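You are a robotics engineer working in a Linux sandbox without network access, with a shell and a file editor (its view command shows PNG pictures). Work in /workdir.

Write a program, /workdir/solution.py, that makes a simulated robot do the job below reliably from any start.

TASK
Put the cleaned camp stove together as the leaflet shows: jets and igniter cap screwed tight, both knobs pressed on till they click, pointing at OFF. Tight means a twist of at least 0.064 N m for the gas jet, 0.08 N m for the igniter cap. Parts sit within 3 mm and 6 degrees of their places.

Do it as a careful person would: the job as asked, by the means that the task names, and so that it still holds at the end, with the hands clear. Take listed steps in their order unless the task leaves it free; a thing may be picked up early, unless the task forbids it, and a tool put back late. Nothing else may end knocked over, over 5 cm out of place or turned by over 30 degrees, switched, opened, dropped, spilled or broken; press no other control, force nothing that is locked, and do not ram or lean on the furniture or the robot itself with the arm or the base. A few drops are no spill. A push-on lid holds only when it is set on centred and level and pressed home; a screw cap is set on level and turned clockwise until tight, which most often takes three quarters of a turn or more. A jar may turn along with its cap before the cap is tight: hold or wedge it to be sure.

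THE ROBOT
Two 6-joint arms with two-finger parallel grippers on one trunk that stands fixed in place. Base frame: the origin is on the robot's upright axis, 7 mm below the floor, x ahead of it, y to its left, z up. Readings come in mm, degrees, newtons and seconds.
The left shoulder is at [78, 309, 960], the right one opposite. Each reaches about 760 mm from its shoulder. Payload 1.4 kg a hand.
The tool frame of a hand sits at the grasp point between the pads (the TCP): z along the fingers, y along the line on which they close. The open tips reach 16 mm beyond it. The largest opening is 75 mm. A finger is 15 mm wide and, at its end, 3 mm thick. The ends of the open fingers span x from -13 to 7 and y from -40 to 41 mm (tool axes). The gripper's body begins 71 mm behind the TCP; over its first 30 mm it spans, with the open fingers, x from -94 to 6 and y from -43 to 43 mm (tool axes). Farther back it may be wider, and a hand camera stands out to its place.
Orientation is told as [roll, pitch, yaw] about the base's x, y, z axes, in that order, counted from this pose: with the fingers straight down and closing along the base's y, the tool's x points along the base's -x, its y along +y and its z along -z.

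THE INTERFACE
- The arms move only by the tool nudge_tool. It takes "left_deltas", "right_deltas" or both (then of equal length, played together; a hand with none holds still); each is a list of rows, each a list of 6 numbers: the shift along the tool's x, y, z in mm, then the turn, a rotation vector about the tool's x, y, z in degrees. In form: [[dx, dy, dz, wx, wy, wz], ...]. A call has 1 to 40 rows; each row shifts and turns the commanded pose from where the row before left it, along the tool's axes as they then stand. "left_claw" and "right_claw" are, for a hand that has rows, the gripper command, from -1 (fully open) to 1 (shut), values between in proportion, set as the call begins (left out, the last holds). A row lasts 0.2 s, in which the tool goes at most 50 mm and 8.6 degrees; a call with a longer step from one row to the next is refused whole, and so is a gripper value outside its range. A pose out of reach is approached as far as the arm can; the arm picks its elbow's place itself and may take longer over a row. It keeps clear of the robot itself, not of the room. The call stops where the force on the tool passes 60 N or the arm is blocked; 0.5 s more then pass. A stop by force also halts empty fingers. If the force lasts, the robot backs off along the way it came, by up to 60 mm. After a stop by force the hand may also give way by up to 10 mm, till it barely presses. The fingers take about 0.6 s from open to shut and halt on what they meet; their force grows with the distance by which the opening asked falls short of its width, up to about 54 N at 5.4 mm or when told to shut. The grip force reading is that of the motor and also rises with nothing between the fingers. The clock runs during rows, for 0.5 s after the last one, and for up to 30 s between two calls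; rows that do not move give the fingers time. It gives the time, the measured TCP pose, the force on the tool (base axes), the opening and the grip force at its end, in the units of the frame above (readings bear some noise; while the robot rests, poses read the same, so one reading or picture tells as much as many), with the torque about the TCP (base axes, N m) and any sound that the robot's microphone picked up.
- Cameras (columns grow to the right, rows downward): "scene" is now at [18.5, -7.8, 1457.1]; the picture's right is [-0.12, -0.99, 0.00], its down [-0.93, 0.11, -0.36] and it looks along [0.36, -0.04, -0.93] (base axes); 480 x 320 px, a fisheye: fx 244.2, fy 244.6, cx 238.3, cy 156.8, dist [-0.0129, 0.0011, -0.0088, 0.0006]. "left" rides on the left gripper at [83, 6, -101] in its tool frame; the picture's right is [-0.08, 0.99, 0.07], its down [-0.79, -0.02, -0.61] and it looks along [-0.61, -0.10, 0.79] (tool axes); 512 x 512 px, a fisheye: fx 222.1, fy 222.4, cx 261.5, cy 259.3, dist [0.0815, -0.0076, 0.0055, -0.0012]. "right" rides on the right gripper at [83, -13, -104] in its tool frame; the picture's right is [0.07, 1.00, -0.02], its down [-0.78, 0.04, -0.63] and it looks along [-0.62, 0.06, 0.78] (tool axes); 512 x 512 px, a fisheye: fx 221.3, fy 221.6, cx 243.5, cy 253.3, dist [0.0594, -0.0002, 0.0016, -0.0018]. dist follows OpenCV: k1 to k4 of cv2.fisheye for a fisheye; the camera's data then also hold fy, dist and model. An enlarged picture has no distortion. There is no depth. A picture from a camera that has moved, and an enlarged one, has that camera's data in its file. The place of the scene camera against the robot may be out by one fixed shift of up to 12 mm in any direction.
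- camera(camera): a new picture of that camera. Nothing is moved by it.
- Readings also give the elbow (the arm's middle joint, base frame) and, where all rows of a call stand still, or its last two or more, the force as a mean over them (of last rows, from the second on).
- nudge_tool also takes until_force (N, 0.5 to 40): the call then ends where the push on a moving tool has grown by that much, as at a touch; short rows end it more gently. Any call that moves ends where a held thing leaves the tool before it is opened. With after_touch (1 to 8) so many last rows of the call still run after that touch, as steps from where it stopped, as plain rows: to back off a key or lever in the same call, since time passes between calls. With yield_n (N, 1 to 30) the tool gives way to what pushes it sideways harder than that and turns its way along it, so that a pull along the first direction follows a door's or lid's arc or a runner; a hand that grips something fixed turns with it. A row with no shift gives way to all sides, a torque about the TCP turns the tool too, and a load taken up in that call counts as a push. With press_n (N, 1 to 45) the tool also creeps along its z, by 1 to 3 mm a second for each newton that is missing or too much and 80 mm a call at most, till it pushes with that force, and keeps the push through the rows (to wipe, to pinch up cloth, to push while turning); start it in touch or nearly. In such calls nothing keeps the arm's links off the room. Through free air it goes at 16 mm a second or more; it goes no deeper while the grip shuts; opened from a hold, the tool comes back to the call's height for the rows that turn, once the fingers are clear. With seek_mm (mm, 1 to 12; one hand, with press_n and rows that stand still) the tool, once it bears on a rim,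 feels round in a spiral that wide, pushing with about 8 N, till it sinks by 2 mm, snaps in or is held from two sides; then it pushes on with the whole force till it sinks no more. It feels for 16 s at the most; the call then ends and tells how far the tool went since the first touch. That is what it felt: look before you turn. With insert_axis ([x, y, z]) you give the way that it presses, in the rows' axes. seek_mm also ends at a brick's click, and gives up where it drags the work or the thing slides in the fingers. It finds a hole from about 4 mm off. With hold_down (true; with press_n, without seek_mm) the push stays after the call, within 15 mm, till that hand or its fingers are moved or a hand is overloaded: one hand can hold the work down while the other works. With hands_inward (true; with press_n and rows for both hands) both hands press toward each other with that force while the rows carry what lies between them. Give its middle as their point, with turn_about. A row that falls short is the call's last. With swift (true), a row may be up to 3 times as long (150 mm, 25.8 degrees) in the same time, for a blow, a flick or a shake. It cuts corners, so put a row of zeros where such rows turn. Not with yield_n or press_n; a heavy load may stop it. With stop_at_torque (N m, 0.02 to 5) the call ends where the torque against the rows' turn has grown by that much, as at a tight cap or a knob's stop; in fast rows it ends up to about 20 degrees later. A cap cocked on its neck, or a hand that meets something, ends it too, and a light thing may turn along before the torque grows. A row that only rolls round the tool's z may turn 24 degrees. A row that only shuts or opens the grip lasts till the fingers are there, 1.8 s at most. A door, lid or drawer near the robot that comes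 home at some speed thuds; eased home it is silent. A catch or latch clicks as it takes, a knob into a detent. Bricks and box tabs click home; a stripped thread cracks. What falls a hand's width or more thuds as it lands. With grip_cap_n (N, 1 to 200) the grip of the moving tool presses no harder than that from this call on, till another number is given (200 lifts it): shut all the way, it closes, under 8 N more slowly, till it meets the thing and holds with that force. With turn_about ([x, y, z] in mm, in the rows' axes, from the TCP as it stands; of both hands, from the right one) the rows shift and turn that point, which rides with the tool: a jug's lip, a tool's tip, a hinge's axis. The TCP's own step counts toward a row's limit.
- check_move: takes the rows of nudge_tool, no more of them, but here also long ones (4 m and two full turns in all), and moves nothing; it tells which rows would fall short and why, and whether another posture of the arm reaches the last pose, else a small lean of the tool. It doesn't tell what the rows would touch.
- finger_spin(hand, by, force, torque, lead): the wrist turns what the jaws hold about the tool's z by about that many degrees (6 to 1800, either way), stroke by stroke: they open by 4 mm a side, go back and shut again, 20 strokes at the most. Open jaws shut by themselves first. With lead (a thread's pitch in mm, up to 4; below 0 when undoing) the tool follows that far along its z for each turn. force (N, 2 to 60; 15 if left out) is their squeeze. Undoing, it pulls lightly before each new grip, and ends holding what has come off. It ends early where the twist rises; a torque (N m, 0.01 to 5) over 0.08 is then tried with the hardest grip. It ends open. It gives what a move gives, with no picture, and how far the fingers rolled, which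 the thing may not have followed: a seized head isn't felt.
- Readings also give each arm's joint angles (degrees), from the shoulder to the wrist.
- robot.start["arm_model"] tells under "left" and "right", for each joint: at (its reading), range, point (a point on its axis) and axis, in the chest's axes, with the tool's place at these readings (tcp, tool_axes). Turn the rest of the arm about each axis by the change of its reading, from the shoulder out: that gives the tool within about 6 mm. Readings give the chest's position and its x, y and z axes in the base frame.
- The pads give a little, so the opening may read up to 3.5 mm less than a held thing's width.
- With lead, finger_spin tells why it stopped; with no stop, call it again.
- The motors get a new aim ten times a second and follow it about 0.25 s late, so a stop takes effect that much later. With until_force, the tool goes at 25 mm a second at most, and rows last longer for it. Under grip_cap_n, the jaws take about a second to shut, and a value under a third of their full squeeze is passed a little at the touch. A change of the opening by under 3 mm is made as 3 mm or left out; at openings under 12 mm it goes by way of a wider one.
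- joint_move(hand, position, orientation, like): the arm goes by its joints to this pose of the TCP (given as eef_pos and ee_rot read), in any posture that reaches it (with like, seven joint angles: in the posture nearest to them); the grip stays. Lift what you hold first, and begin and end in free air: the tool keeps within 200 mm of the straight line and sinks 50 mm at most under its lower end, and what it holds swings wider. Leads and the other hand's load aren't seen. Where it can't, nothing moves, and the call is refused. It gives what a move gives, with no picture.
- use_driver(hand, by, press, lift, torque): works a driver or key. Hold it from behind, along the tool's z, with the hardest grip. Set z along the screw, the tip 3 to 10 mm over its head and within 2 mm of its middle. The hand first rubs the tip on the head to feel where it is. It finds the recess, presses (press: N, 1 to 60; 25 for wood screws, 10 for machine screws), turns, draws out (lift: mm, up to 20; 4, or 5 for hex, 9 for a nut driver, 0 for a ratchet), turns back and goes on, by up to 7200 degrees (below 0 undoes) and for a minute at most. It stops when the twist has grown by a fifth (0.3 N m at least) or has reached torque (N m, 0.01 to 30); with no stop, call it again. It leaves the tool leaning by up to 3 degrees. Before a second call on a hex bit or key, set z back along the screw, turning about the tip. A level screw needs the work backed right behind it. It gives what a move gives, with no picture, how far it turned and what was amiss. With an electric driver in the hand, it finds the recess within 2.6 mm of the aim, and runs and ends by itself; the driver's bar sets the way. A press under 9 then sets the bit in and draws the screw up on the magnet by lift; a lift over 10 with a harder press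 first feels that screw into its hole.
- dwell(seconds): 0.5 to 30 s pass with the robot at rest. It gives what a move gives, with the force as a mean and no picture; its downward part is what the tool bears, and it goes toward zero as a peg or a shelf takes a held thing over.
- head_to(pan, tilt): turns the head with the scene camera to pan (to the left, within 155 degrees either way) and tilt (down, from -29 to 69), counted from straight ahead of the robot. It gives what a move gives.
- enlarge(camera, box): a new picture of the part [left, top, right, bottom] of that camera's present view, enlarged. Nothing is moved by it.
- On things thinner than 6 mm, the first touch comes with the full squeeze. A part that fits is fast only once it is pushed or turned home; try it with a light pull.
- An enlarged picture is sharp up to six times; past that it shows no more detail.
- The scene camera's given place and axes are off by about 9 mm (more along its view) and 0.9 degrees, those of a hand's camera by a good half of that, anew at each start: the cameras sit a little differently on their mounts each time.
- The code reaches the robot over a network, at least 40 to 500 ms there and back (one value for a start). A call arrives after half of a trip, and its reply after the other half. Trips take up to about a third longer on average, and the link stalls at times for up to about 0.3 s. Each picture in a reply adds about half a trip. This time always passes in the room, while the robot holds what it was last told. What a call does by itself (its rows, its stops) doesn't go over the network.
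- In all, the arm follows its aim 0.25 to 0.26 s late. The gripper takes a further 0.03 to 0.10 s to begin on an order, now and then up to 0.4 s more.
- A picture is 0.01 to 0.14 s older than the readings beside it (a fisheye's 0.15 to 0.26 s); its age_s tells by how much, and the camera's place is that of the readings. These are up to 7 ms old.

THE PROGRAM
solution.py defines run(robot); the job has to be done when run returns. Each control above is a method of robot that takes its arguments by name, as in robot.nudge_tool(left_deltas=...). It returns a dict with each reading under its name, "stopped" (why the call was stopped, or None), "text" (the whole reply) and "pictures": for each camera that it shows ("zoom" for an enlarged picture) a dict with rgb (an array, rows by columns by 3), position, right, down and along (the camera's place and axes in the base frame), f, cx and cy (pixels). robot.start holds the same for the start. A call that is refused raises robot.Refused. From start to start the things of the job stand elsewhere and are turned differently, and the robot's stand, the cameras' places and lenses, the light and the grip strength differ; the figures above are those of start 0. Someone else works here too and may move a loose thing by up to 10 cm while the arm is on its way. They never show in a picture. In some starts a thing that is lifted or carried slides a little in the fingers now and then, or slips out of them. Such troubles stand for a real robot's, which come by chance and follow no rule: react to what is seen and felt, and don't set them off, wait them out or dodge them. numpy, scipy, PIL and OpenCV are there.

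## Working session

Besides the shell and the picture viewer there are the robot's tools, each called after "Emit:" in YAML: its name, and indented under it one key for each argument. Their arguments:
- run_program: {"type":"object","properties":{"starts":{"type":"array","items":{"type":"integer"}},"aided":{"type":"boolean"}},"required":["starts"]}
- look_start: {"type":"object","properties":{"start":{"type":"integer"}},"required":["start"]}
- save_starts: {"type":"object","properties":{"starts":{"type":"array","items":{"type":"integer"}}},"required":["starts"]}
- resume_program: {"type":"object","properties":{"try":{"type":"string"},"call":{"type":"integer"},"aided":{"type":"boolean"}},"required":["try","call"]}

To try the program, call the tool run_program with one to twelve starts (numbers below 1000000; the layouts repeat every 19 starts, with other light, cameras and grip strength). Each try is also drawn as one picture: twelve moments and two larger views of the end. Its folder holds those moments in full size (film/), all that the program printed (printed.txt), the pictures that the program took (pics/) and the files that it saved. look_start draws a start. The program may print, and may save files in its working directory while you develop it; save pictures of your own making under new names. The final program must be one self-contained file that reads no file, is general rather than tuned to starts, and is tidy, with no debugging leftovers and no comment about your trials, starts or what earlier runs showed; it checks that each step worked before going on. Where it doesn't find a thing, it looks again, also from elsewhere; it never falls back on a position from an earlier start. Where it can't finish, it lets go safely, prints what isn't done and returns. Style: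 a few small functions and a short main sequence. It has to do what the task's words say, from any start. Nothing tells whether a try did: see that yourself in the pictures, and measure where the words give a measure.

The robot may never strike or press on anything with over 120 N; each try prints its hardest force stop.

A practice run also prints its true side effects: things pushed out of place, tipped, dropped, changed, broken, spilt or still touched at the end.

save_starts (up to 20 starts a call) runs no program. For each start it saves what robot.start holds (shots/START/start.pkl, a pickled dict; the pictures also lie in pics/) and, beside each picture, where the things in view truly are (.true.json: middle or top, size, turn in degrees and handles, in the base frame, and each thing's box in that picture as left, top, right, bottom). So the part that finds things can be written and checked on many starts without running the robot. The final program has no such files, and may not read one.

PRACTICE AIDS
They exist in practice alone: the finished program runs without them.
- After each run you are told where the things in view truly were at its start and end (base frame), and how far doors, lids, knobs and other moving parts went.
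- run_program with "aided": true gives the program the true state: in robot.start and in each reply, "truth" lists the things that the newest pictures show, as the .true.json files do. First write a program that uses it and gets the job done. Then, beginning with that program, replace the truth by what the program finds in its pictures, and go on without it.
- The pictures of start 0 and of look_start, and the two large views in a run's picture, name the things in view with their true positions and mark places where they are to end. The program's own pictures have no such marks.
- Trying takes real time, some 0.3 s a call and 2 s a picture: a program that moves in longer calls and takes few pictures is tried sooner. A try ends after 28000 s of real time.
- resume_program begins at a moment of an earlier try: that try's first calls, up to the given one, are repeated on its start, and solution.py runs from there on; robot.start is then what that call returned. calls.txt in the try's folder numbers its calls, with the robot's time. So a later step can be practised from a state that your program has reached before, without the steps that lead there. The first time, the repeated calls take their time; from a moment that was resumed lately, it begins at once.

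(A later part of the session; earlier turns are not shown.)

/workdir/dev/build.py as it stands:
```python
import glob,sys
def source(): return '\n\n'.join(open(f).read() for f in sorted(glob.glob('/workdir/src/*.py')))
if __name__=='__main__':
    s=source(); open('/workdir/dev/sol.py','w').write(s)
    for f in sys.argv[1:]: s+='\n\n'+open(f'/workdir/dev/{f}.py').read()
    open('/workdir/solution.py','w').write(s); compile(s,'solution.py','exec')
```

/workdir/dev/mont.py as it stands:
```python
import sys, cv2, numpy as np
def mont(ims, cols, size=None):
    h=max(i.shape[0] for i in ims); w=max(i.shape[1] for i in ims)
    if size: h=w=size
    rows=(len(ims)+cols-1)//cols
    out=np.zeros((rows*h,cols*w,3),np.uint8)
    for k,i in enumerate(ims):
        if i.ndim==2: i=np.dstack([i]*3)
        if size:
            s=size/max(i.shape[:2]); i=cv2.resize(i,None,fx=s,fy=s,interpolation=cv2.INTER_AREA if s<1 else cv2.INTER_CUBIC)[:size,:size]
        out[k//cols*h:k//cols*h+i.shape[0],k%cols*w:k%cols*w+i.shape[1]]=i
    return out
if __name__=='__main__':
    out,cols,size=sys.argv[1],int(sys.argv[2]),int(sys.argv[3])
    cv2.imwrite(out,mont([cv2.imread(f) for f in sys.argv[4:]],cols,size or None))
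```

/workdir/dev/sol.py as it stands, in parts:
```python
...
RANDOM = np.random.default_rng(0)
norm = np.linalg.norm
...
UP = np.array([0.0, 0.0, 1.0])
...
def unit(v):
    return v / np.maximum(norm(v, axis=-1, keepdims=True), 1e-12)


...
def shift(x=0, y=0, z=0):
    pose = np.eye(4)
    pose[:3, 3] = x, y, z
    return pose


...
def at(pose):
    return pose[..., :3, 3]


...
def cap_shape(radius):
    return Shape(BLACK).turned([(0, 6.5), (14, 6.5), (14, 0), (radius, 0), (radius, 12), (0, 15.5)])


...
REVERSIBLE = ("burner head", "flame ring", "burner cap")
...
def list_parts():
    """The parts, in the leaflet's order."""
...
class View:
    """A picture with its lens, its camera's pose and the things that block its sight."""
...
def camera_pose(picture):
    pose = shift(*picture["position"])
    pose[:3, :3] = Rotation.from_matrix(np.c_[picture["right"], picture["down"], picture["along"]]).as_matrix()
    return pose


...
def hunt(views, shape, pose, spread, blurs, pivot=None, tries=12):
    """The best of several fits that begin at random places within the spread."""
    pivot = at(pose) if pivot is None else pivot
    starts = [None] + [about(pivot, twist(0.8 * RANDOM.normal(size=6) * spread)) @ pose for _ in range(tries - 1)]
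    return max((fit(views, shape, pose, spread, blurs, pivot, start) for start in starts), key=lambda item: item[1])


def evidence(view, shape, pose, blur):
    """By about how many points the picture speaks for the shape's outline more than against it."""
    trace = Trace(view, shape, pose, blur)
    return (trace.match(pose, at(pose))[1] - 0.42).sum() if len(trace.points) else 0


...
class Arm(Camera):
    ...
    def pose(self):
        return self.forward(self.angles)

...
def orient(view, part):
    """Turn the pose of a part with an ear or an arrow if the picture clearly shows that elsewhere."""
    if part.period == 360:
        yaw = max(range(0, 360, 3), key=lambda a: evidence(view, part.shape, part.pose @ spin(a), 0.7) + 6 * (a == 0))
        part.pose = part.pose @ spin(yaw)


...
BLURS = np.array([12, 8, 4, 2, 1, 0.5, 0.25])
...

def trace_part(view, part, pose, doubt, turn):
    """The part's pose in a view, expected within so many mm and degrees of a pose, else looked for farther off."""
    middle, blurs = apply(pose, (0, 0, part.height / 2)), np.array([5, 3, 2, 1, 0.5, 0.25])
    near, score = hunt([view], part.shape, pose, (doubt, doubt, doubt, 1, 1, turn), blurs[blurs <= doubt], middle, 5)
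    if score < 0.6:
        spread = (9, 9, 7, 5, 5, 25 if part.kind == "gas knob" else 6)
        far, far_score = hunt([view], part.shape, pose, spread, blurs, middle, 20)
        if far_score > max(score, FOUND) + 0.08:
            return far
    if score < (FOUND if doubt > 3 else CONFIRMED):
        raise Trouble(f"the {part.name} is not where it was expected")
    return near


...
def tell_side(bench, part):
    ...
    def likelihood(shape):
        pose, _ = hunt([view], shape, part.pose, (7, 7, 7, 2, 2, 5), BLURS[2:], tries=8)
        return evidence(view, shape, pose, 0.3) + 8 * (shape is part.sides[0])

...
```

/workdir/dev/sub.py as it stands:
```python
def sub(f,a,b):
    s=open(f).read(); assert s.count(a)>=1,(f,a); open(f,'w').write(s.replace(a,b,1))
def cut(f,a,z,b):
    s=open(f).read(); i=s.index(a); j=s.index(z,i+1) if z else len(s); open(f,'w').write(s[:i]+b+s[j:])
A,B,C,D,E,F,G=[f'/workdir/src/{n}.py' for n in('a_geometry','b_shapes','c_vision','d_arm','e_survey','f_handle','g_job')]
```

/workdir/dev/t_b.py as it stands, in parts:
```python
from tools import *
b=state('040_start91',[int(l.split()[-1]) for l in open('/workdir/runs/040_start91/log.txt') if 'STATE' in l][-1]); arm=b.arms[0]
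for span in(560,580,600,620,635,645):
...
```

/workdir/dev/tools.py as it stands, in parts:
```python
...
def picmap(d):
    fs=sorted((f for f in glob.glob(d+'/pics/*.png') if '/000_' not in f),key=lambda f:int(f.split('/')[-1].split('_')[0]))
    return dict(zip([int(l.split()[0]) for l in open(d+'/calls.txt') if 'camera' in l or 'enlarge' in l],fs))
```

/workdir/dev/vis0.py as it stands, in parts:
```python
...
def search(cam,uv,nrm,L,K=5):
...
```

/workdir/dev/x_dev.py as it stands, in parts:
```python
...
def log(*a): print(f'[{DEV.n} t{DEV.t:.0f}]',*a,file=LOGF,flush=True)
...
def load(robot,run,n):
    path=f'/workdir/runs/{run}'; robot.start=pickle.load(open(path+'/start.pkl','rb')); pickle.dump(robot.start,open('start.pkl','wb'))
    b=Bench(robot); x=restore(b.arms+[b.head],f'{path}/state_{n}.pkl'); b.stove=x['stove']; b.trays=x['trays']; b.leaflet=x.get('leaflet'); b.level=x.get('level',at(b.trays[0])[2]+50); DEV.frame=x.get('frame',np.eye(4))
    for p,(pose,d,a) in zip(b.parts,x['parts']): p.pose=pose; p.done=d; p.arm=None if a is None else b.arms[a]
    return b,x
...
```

```bash
cd /workdir && sed -i 's/(0, 6.5), (14, 6.5)/(0, 7), (14, 7)/' src/b_shapes.py && python3 dev/build.py x_dev x_c; cd dev; cat > t_side.py <<'EOF'
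import sys,glob,json,pickle,re,collections
from sol import *
from PIL import Image
from multiprocessing import Pool
def pic(f):
    d=json.load(open(f[:-4]+'.json')); d['rgb']=np.array(Image.open(f).convert('RGB')); return d
PARTS={p.name:p for p in list_parts()}
def one(run):
    calls=[int(l.split()[0]) for l in open(run+'/calls.txt') if 'enlarge' in l]
    zs=sorted(glob.glob(run+'/pics/*zoom.png'),key=lambda f:int(f.split('/')[-1].split('_')[0])); out=[]; name=None
    for l in open(run+'/log.txt'):
        m=re.search(r'PLAN (.*?) (left|right)',l)
        if m: name=m[1]
        if name and 'trace_part' in l:
            part,name=PARTS[name],None
            if part.kind not in REVERSIBLE or float(l.split()[4])<.5: continue
            f=zs[calls.index(int(l[1:].split()[0]))]; p=pic(f); v=View(p,camera_pose(p)); r=(1.6*part.radius+26)*p['f']/p['cx']
            P,sc=hunt([v],part.shape,shift(*at(v.pose)+v.pose[:3,2]*r-part.height/2*UP),(9,9,9,4,4,1),BLURS[1:])
            if sc<.5: continue
            part.pose=P; orient(v,part); P=shift(*RANDOM.normal(size=3)*3)@part.pose
            e=[evidence(v,s,hunt([v],s,P,(7,7,7,2,2,5),BLURS[2:],tries=8)[0],.3) for s in part.sides]
            out.append((part.name,round(e[1]-e[0]),round(e[0]),f))
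    return out
if __name__=='__main__':
    R=collections.defaultdict(list)
    for o in Pool(6).map(one,sorted(glob.glob('/workdir/runs/04[245]_*'))):
        for r in o: R[r[0]].append(r[1:])
    for k,v in R.items(): v.sort(); print(k,len(v),'median',v[len(v)//2][:2],'top',[x[:2] for x in v[-4:]])
EOF
OMP_NUM_THREADS=1 python3 t_side.py
```

```text
small flame ring 8 median (-15, 52) top [(-15, 52), (-14, 53), (-14, 64), (-12, 46)]
small burner cap 13 median (-23, 38) top [(-22, 41), (-5, 22), (5, 40), (19, 8)]
large flame ring 7 median (-45, 68) top [(-45, 68), (-43, 53), (-35, 67), (-32, 67)]
small burner head 3 median (-48, 48) top [(-63, 55), (-48, 48), (-23, 39)]
large burner cap 13 median (-23, 42) top [(-2, 22), (-1, 13), (-1, 28), (3, 10)]
large burner head 3 median (-107, 95) top [(-120, 99), (-107, 95), (-106, 61)]
```

```bash
cd /workdir/dev; python3 - <<'EOF'
s=open('t_side.py').read()
s=s.replace("P,sc=hunt([v],part.shape,shift(*at(v.pose)+v.pose[:3,2]*r-part.height/2*UP),(9,9,9,4,4,1),BLURS[1:])","P,sc=max((hunt([v],part.shape,shift(*at(v.pose)+v.pose[:3,2]*r*k-part.height/2*UP),(9,9,9,4,4,1),BLURS[1:]) for k in (.8,.9,1,1.1)),key=lambda i:i[1])")
s=s.replace("if sc<.5: continue","if sc<float(l.split()[4])-(.2 if 'head' in part.kind else .07): continue")
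s=s.replace("[x[:2] for x in v[-4:]])","[x[:2] for x in v[-5:]],v[-1][2][14:])")
open('t_side.py','w').write(s)
EOF
OMP_NUM_THREADS=1 python3 t_side.py
```

```text
small flame ring 14 median (-18, 65) top [(-17, 62), (-15, 52), (-14, 53), (-14, 64), (-12, 46)] 042_start114/pics/498_zoom.png
large burner cap 12 median (-26, 48) top [(-25, 36), (-24, 39), (-23, 42), (-20, 38), (-14, 42)] 042_start126/pics/465_zoom.png
small burner cap 17 median (-23, 35) top [(-22, 36), (-22, 41), (5, 40), (11, 1), (18, 9)] 044_start154/pics/581_zoom.png
small burner head 13 median (-34, 41) top [(-25, 48), (-21, 35), (-10, 3), (-4, 7), (1, 4)] 042_start127/pics/397_zoom.png
large flame ring 6 median (-45, 68) top [(-51, 87), (-49, 73), (-45, 68), (-41, 53), (-31, 67)] 042_start118/pics/448_zoom.png
large burner head 7 median (-74, 61) top [(-77, 87), (-74, 61), (-17, 15), (-4, 26), (0, 26)] 045_start206/pics/289_zoom.png
```

```bash
cd /workdir/runs
python3 /workdir/dev/mont.py /tmp/m.png 3 260 044_start154/pics/581_zoom.png 042_start127/pics/397_zoom.png 045_start206/pics/289_zoom.png; for r in 044_start154 042_start127; do grep -c enlarge $r/calls.txt; ls $r/pics/*zoom.png | wc -l; done; cut -c1-400 044_start154/pics/581_zoom.json | tr -d ' \n' | cut -c1-300
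```

```text
215
215
195
195
{"position":[361.0,-119.0,878.7],"right":[-0.899,0.3947,-0.1897],"down":[-0.1011,0.2347,0.9668],"along":[0.4261,0.8884,-0.1712],"f":466.0,"cx":248.1,"cy":409.6,"age_s":0.197}
```

View /tmp/m.png

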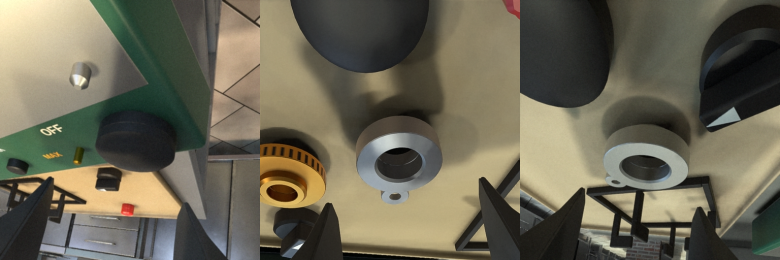

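```bash
cd /workdir && PYTHONPATH=dev python3 - <<'EOF'
from sub import *
sub(F,' + 8 * (shape is part.sides[0])','')
EOF
python3 dev/build.py x_dev x_c; cd dev; python3 - <<'EOF'
s=open('t_side.py').read()
s=s.replace("r=(1.6*part.radius+26)*p['f']/p['cx']","h=p['rgb'].shape[0]/2; w=np.r_[(np.array(p['rgb'].shape[1::-1])/2-v.centre)/v.focal,1]; ray=v.pose[:3,:3]@unit(w); r=(1.6*part.radius+26)*p['f']/h*norm(w)**1.5")
s=s.replace("v.pose[:3,2]*r*k","ray*r*k").replace("(.8,.9,1,1.1)","(.9,1,1.1,1.2)")
open('t_side.py','w').write(s)
EOF
OMP_NUM_THREADS=1 python3 t_side.py
```

```text
large burner head 47 median (-93, 69) top [(-75, 64), (-74, 61), (-72, 70), (-72, 75), (-71, 65)] 044_start152/pics/404_zoom.png
small burner head 44 median (-72, 72) top [(-58, 60), (-58, 64), (-57, 40), (-56, 42), (-54, 66)] 044_start170/pics/323_zoom.png
large flame ring 32 median (-40, 66) top [(-30, 67), (-29, 63), (-29, 65), (-29, 65), (-24, 46)] 044_start173/pics/519_zoom.png
small flame ring 39 median (-18, 50) top [(-14, 53), (-13, 51), (-13, 63), (-12, 46), (-9, 29)] 044_start173/pics/496_zoom.png
large burner cap 31 median (-26, 48) top [(-24, 45), (-24, 46), (-24, 51), (-23, 42), (-21, 50)] 042_start120/pics/435_zoom.png
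small burner cap 39 median (-24, 40) top [(-21, 36), (-20, 21), (-19, 23), (-19, 37), (5, 40)] 045_start206/pics/489_zoom.png
```

Emit:
resume_program:
  try: "045_start206"
  call: 440
  aided: true

```text
start 206: the program ran to its end; ended at 901 s after 55 calls; force stops 0; side effects: none; picture: runs/048_start206/film.png
truly, at the start (base frame, mm): camp stove middle [552.0, 35.0, 795.0], turned -86.0 degrees; small burner head middle [497.0, 351.0, 773.0], turned -16.0 degrees; small flame ring middle [397.0, 403.0, 773.0], turned -179.0 degrees; small burner cap middle [430.0, 327.0, 770.0], turned -163.0 degrees; pan support middle [629.0, 310.0, 789.0], turned -101.0 degrees; large burner head middle [528.0, -290.0, 773.0], turned 101.0 degrees; large flame ring middle [465.0, -371.0, 773.0], turned -96.0 degrees; large burner cap middle [453.0, -286.0, 770.0], turned -163.0 degrees; pan support middle [643.0, -234.0, 789.0], turned 20.0 degrees; gas knob middle [423.0, 265.0, 776.0], turned 96.0 degrees; gas knob middle [465.0, -204.0, 776.0], turned -142.0 degrees; igniter cap middle [477.0, 426.0, 772.0], turned -4.0 degrees; beige parts tray middle [540.0, 345.0, 764.0], turned -86.0 degrees; beige parts tray middle [584.0, -273.0, 764.0], turned -86.0 degrees
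truly, at the end (base frame, mm): camp stove middle [551.0, 35.0, 795.0], turned -86.0 degrees; small burner head middle [569.0, 115.0, 818.0], turned -86.0 degrees; small flame ring middle [565.0, 119.0, 832.0], turned 155.0 degrees; small burner cap middle [565.0, 119.0, 845.0], turned 179.0 degrees; pan support middle [629.0, 309.0, 789.0], turned -101.0 degrees; large burner head middle [578.0, -48.0, 818.0], turned -85.0 degrees; large flame ring middle [574.0, -45.0, 832.0], turned -25.0 degrees; large burner cap middle [574.0, -46.0, 845.0], turned -127.0 degrees; pan support middle [643.0, -234.0, 789.0], turned 20.0 degrees; gas knob middle [413.0, 231.0, 776.0], turned 92.0 degrees; gas knob middle [465.0, -204.0, 776.0], turned -142.0 degrees; igniter cap middle [477.0, 426.0, 772.0], turned -4.0 degrees; beige parts tray middle [540.0, 345.0, 764.0], turned -86.0 degrees; camp stove leaflet middle [811.0, 51.0, 1044.0], turned -86.0 degrees; beige parts tray middle [584.0, -273.0, 764.0], turned -86.0 degrees
```

```bash
cd /workdir && ls && wc -l src/* && grep -E "side|MEET|meet" runs/048_start206/log.txt | head -30; cat dev/final.py
```

```text
__pycache__
dev
pics
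runs
shots
solution.py
src
start0
   95 src/a_geometry.py
  285 src/b_shapes.py
  181 src/c_vision.py
  261 src/d_arm.py
  222 src/e_survey.py
  508 src/f_handle.py
  180 src/g_job.py
 1732 total
[443 t795] side small burner cap [40, 50]
[450 t806] MEET 10.955318030027469 [18.92 36.98 75.82 64.38 23.82 87.53] [ 22.39   9.13 146.88 -67.95  57.35  86.23]
[454 t820] meet 70 0.6289211614777062 [-21.5   15.63 -69.09  -0.54   0.45  -0.73]
[456 t823] meet 35 0.6363229070349015 [ -9.25  -5.66 -33.18   1.24  -0.59   0.35]
[458 t825] meet 20 0.6179147894356322 [ -5.3    0.36 -19.82   0.06  -0.03   0.05]
[460 t828] meet 0 0.6291110773384093 [-0.96  1.37  0.15 -0.15  0.48  0.09]
[473 t862] side small burner cap [37, 13]
import re,ast,builtins,collections
from build import source
lines=[l for l in source().split('\n') if not (re.match(r'\s*(log\(|save\(bench\)|if part\.done: continue)',l) or l.endswith('# dev'))]
s='\n'.join(lines)
tree=ast.parse(s)
open('/workdir/solution.py','w').write(s)
print(len(lines),'lines; long:',[i+1 for i,l in enumerate(lines) if len(l)>120])
names=collections.Counter(re.findall(r'[A-Za-z_]\w*',re.sub(r'#.*','',re.sub(r'""".*?"""','',s,flags=re.S))))
defined=set()
for n in ast.walk(tree):
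    if isinstance(n,(ast.FunctionDef,ast.ClassDef)): defined.add(n.name)
    elif isinstance(n,ast.Name) and isinstance(n.ctx,ast.Store): defined.add(n.id)
    elif isinstance(n,ast.arg): defined.add(n.arg)
    elif isinstance(n,ast.alias): defined.add((n.asname or n.name))
    elif isinstance(n,ast.ExceptHandler) and n.name: defined.add(n.name)
    elif isinstance(n,ast.Attribute) and isinstance(n.ctx,ast.Store): defined.add(n.attr)
print('once:',[d for d in defined if names[d]<2])
print('undefined:',{n.id for n in ast.walk(tree) if isinstance(n,ast.Name) and n.id not in defined and not hasattr(builtins,n.id)})
for f in ast.walk(tree):
    if isinstance(f,ast.FunctionDef):
        st={n.id for n in ast.walk(f) if isinstance(n,ast.Name) and isinstance(n.ctx,ast.Store)}|{a.arg for a in f.args.args}
        ld={n.id for n in ast.walk(f) if isinstance(n,ast.Name) and isinstance(n.ctx,ast.Load)}
        u=st-ld-{'_','self'}
        if u: print('unused in',f.name,u)
```

```bash
cd /workdir && cat src/g_job.py
```

```text
# ----------------------------------------------------------------- the job

REACH = 635  # the farthest from a shoulder's upright axis that a hand can work


def shove(arms, way, upward=0, least_opening=-np.inf):
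    """Move the tools along a level way against friction, with a share of the force upward too, unless they slip."""
    starts = [arm.pose for arm in arms]
    force, gone, heading = 4, 0, unit(way)
    for _ in range(40):
        ahead = min(gone + 15, norm(way) + 2)
        for arm, start in zip(arms, starts):
            angles = arm.solve(shift(*ahead * heading) @ start, arm.angles)[0]
            arm.glide(arm.pushing(angles, force / len(arms) * (heading + upward * UP)), 4, rest=1)
        moves = np.array([at(arm.pose) - at(start) for arm, start in zip(arms, starts)])
        log("shove", round(force, 1), moves.ravel(), *map(ft, arms))
        gone = moves.mean(axis=0) @ heading
        force += 0.15 * (ahead - gone)
        slipping = np.abs(moves[:, 2]).max() > 12 or arms[0].opening < least_opening
        if gone > norm(way) - 2 or slipping or force > 40:
            break
    for arm in arms:
        arm.glide(arm.angles, 6)


def pull_stove(bench, way):
    """Draw the stove along by the well of its nearer burner."""
    x, _, bore, _, _ = min(BURNERS.values(), key=lambda burner: apply(bench.stove, (burner[0], 0, 0))[0])
    well, opening = apply(bench.stove, (x, 0, 0)), 2 * bore + 22
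    points = bench.obstacles()
    arm, pose = easiest_reach(bench.arms, well, (opening - 8, opening), points[norm(points - well, axis=1) > bore + 7])
    grasp = inv(bench.stove) @ pose
    log("PULL", arm.name, tool_numbers(pose), way)
    travel(bench, arm, shift(0, 0, 35) @ pose, opening=opening)
    sight_stove(bench, arm, well, 60)
    arm.move(shift(0, 0, 28) @ bench.stove @ grasp, bench.stove @ grasp, step=5)
    arm.glide(arm.pushing(arm.aim, -6 * UP), 3)
    try:
        arm.follow([], rest=4, opening=0)
        shove([arm], way, upward=0.55, least_opening=arm.opening - 0.65)
    finally:
        arm.release(opening, 35)


def push_stove(bench, way):
    """Push the stove along with the fingertips of both hands against its near end."""
    near = -185 * np.sign(way @ bench.stove[:3, 0])
    points = sorted(apply(bench.stove, [(near, -106, -33), (near, 44, -33)]), key=lambda point: -point[1])
    for arm, point in zip(bench.arms, points):
        yaws, lean = arm.heading(point) * np.arange(0.6, 1.1, 0.1), np.clip((arm.span(point) - 190) / 4, 10, 40)
        _, pose = easiest_reach([arm], point, (10, 10), bench.obstacles(), yaws, [lean - 5, lean])
        log("PUSH", arm.name, tool_numbers(pose), way)
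        travel(bench, arm, pose, opening=10)
        arm.move(shift(*14 * unit(way)) @ pose, step=5)
    try:
        shove(bench.arms, way)
    finally:
        for arm in bench.arms:
            arm.move(shift(*-25 * unit(way)) @ arm.pose, step=10)


def bring_within_reach(bench):
    """Draw the stove towards the robot, just so far that a hand can work at each of its places."""
    def workable(stove):
        spans = [min(arm.span(at(stove @ part.home)) for arm in bench.arms) + 14 * part.screwed
                 for part in bench.parts]
        skins = np.concatenate([apply(stove @ part.home, part.shape.skin) for part in bench.parts])
        return max(spans) < REACH and bench.headroom(skins) > 20

    for _ in range(6):
        with suppress(Trouble):
            for arm in bench.arms:
                calibrate(arm, bench.stove)
            pull = next((pull for pull in range(0, 160, 2) if workable(shift(-pull) @ bench.stove)), 0)
            if pull <= 6:
                return
            pull_stove(bench, np.array([-pull - 2.0, 0, 0]))
        survey(bench)
    raise Trouble("the stove does not come within reach")


def return_stove(bench, place):
    """Push the stove back to where it stood."""
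    for tries_left in reversed(range(6)):
        survey(bench)
        way = (place - at(bench.stove)) * (1, 1, 0)
        if norm(way) < 40:
            return
        if not tries_left:
            raise Trouble("the stove is not back in its place")
        with suppress(Trouble):
            push_stove(bench, way)


def fetch(bench, part):
    """Bring a part to its home, by way of stopovers if need be, and keep hold of it. Tells whether it was loose."""
    for detour in (2, 20, np.inf, np.inf):
        transfer = plan_transfer(bench, part, detour)
        part.arm = transfer.arm
        approach(bench, part, transfer.grasp)
        grip(bench, part, transfer.grasp)
        if not lift(bench, part):
            return False
        if part.shape is not part.sides[0]:
            turn_over(bench, part)
        elif transfer.spot is not None:
            set_down(bench, part, transfer.spot @ transfer.turn)
        else:
            seat(bench, part, transfer.turn)
            return True
    raise Trouble(f"the {part.name} does not come the right way up")


def check(bench, part, height=0):
    """Make sure that the part, let go, sits in its place, or so high over it."""
    orient(inspect(bench, part, at_home=True), part)
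    aside, above, askew = misplacement(bench, part)
    log("RESTS" if height else "LEFT", part.name, rel(bench, part))
    if np.hypot(aside, max(above - height, 0)) > part.slack or askew > 3.5:
        raise Trouble(f"the {part.name} sits badly")


def install(bench, part):
    """Put a part on, fasten it and check how it sits."""
    loose = fetch(bench, part)
    if part.screwed and loose:
        run_down(bench, part)
    if part.screwed:
        tighten(bench, part)
    let_go(part)
    if part.kind == "gas knob" and loose and not part.arm.clicked:
        check(bench, part, part.rest)
        press_on(bench, part)
    check(bench, part)


def put_back(bench, part):
    """Empty the hand safely: on a free spot, unless the part is in its place."""
    aside, above, _ = misplacement(bench, part)
    if part.arm.holds(part) and part.arm.reading("finger_force") > 15 and (aside > 8 or above > part.rest + 4):
        with suppress(Trouble):
            set_down(bench, part, free_spot(bench, part, yaw_of(part.pose), [part.arm]))
    with suppress(Trouble):
        let_go(part)


def assemble(bench):
    for part in sorted(bench.parts, key=lambda part: (list(KINDS).index(part.kind), -at(bench.stove @ part.home)[0])):
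        if part.done: continue
        for tries_left in reversed(range(5)):
            save(bench)
            try:
                install(bench, part)
                part.done = True
                break
            except Trouble as trouble:
                log("TROUBLE", trouble)
                if part.arm:
                    put_back(bench, part)
                if not tries_left:
                    raise
                survey(bench)


def run(robot):
    bench = Bench(robot)
    try:
        for arm in bench.arms:
            arm.halt()
        survey(bench)
        place = at(bench.stove)
        bring_within_reach(bench)
        sort_twins(bench)
        assemble(bench)
        return_stove(bench, place)
    except (Trouble, robot.Refused) as trouble:
        undone = ", ".join(part.name for part in bench.parts if not part.done)
        print(f"Stopped because {trouble}. Not put on: {undone or 'nothing'}.")
        with suppress(Trouble, robot.Refused):
            bench.clear()
```

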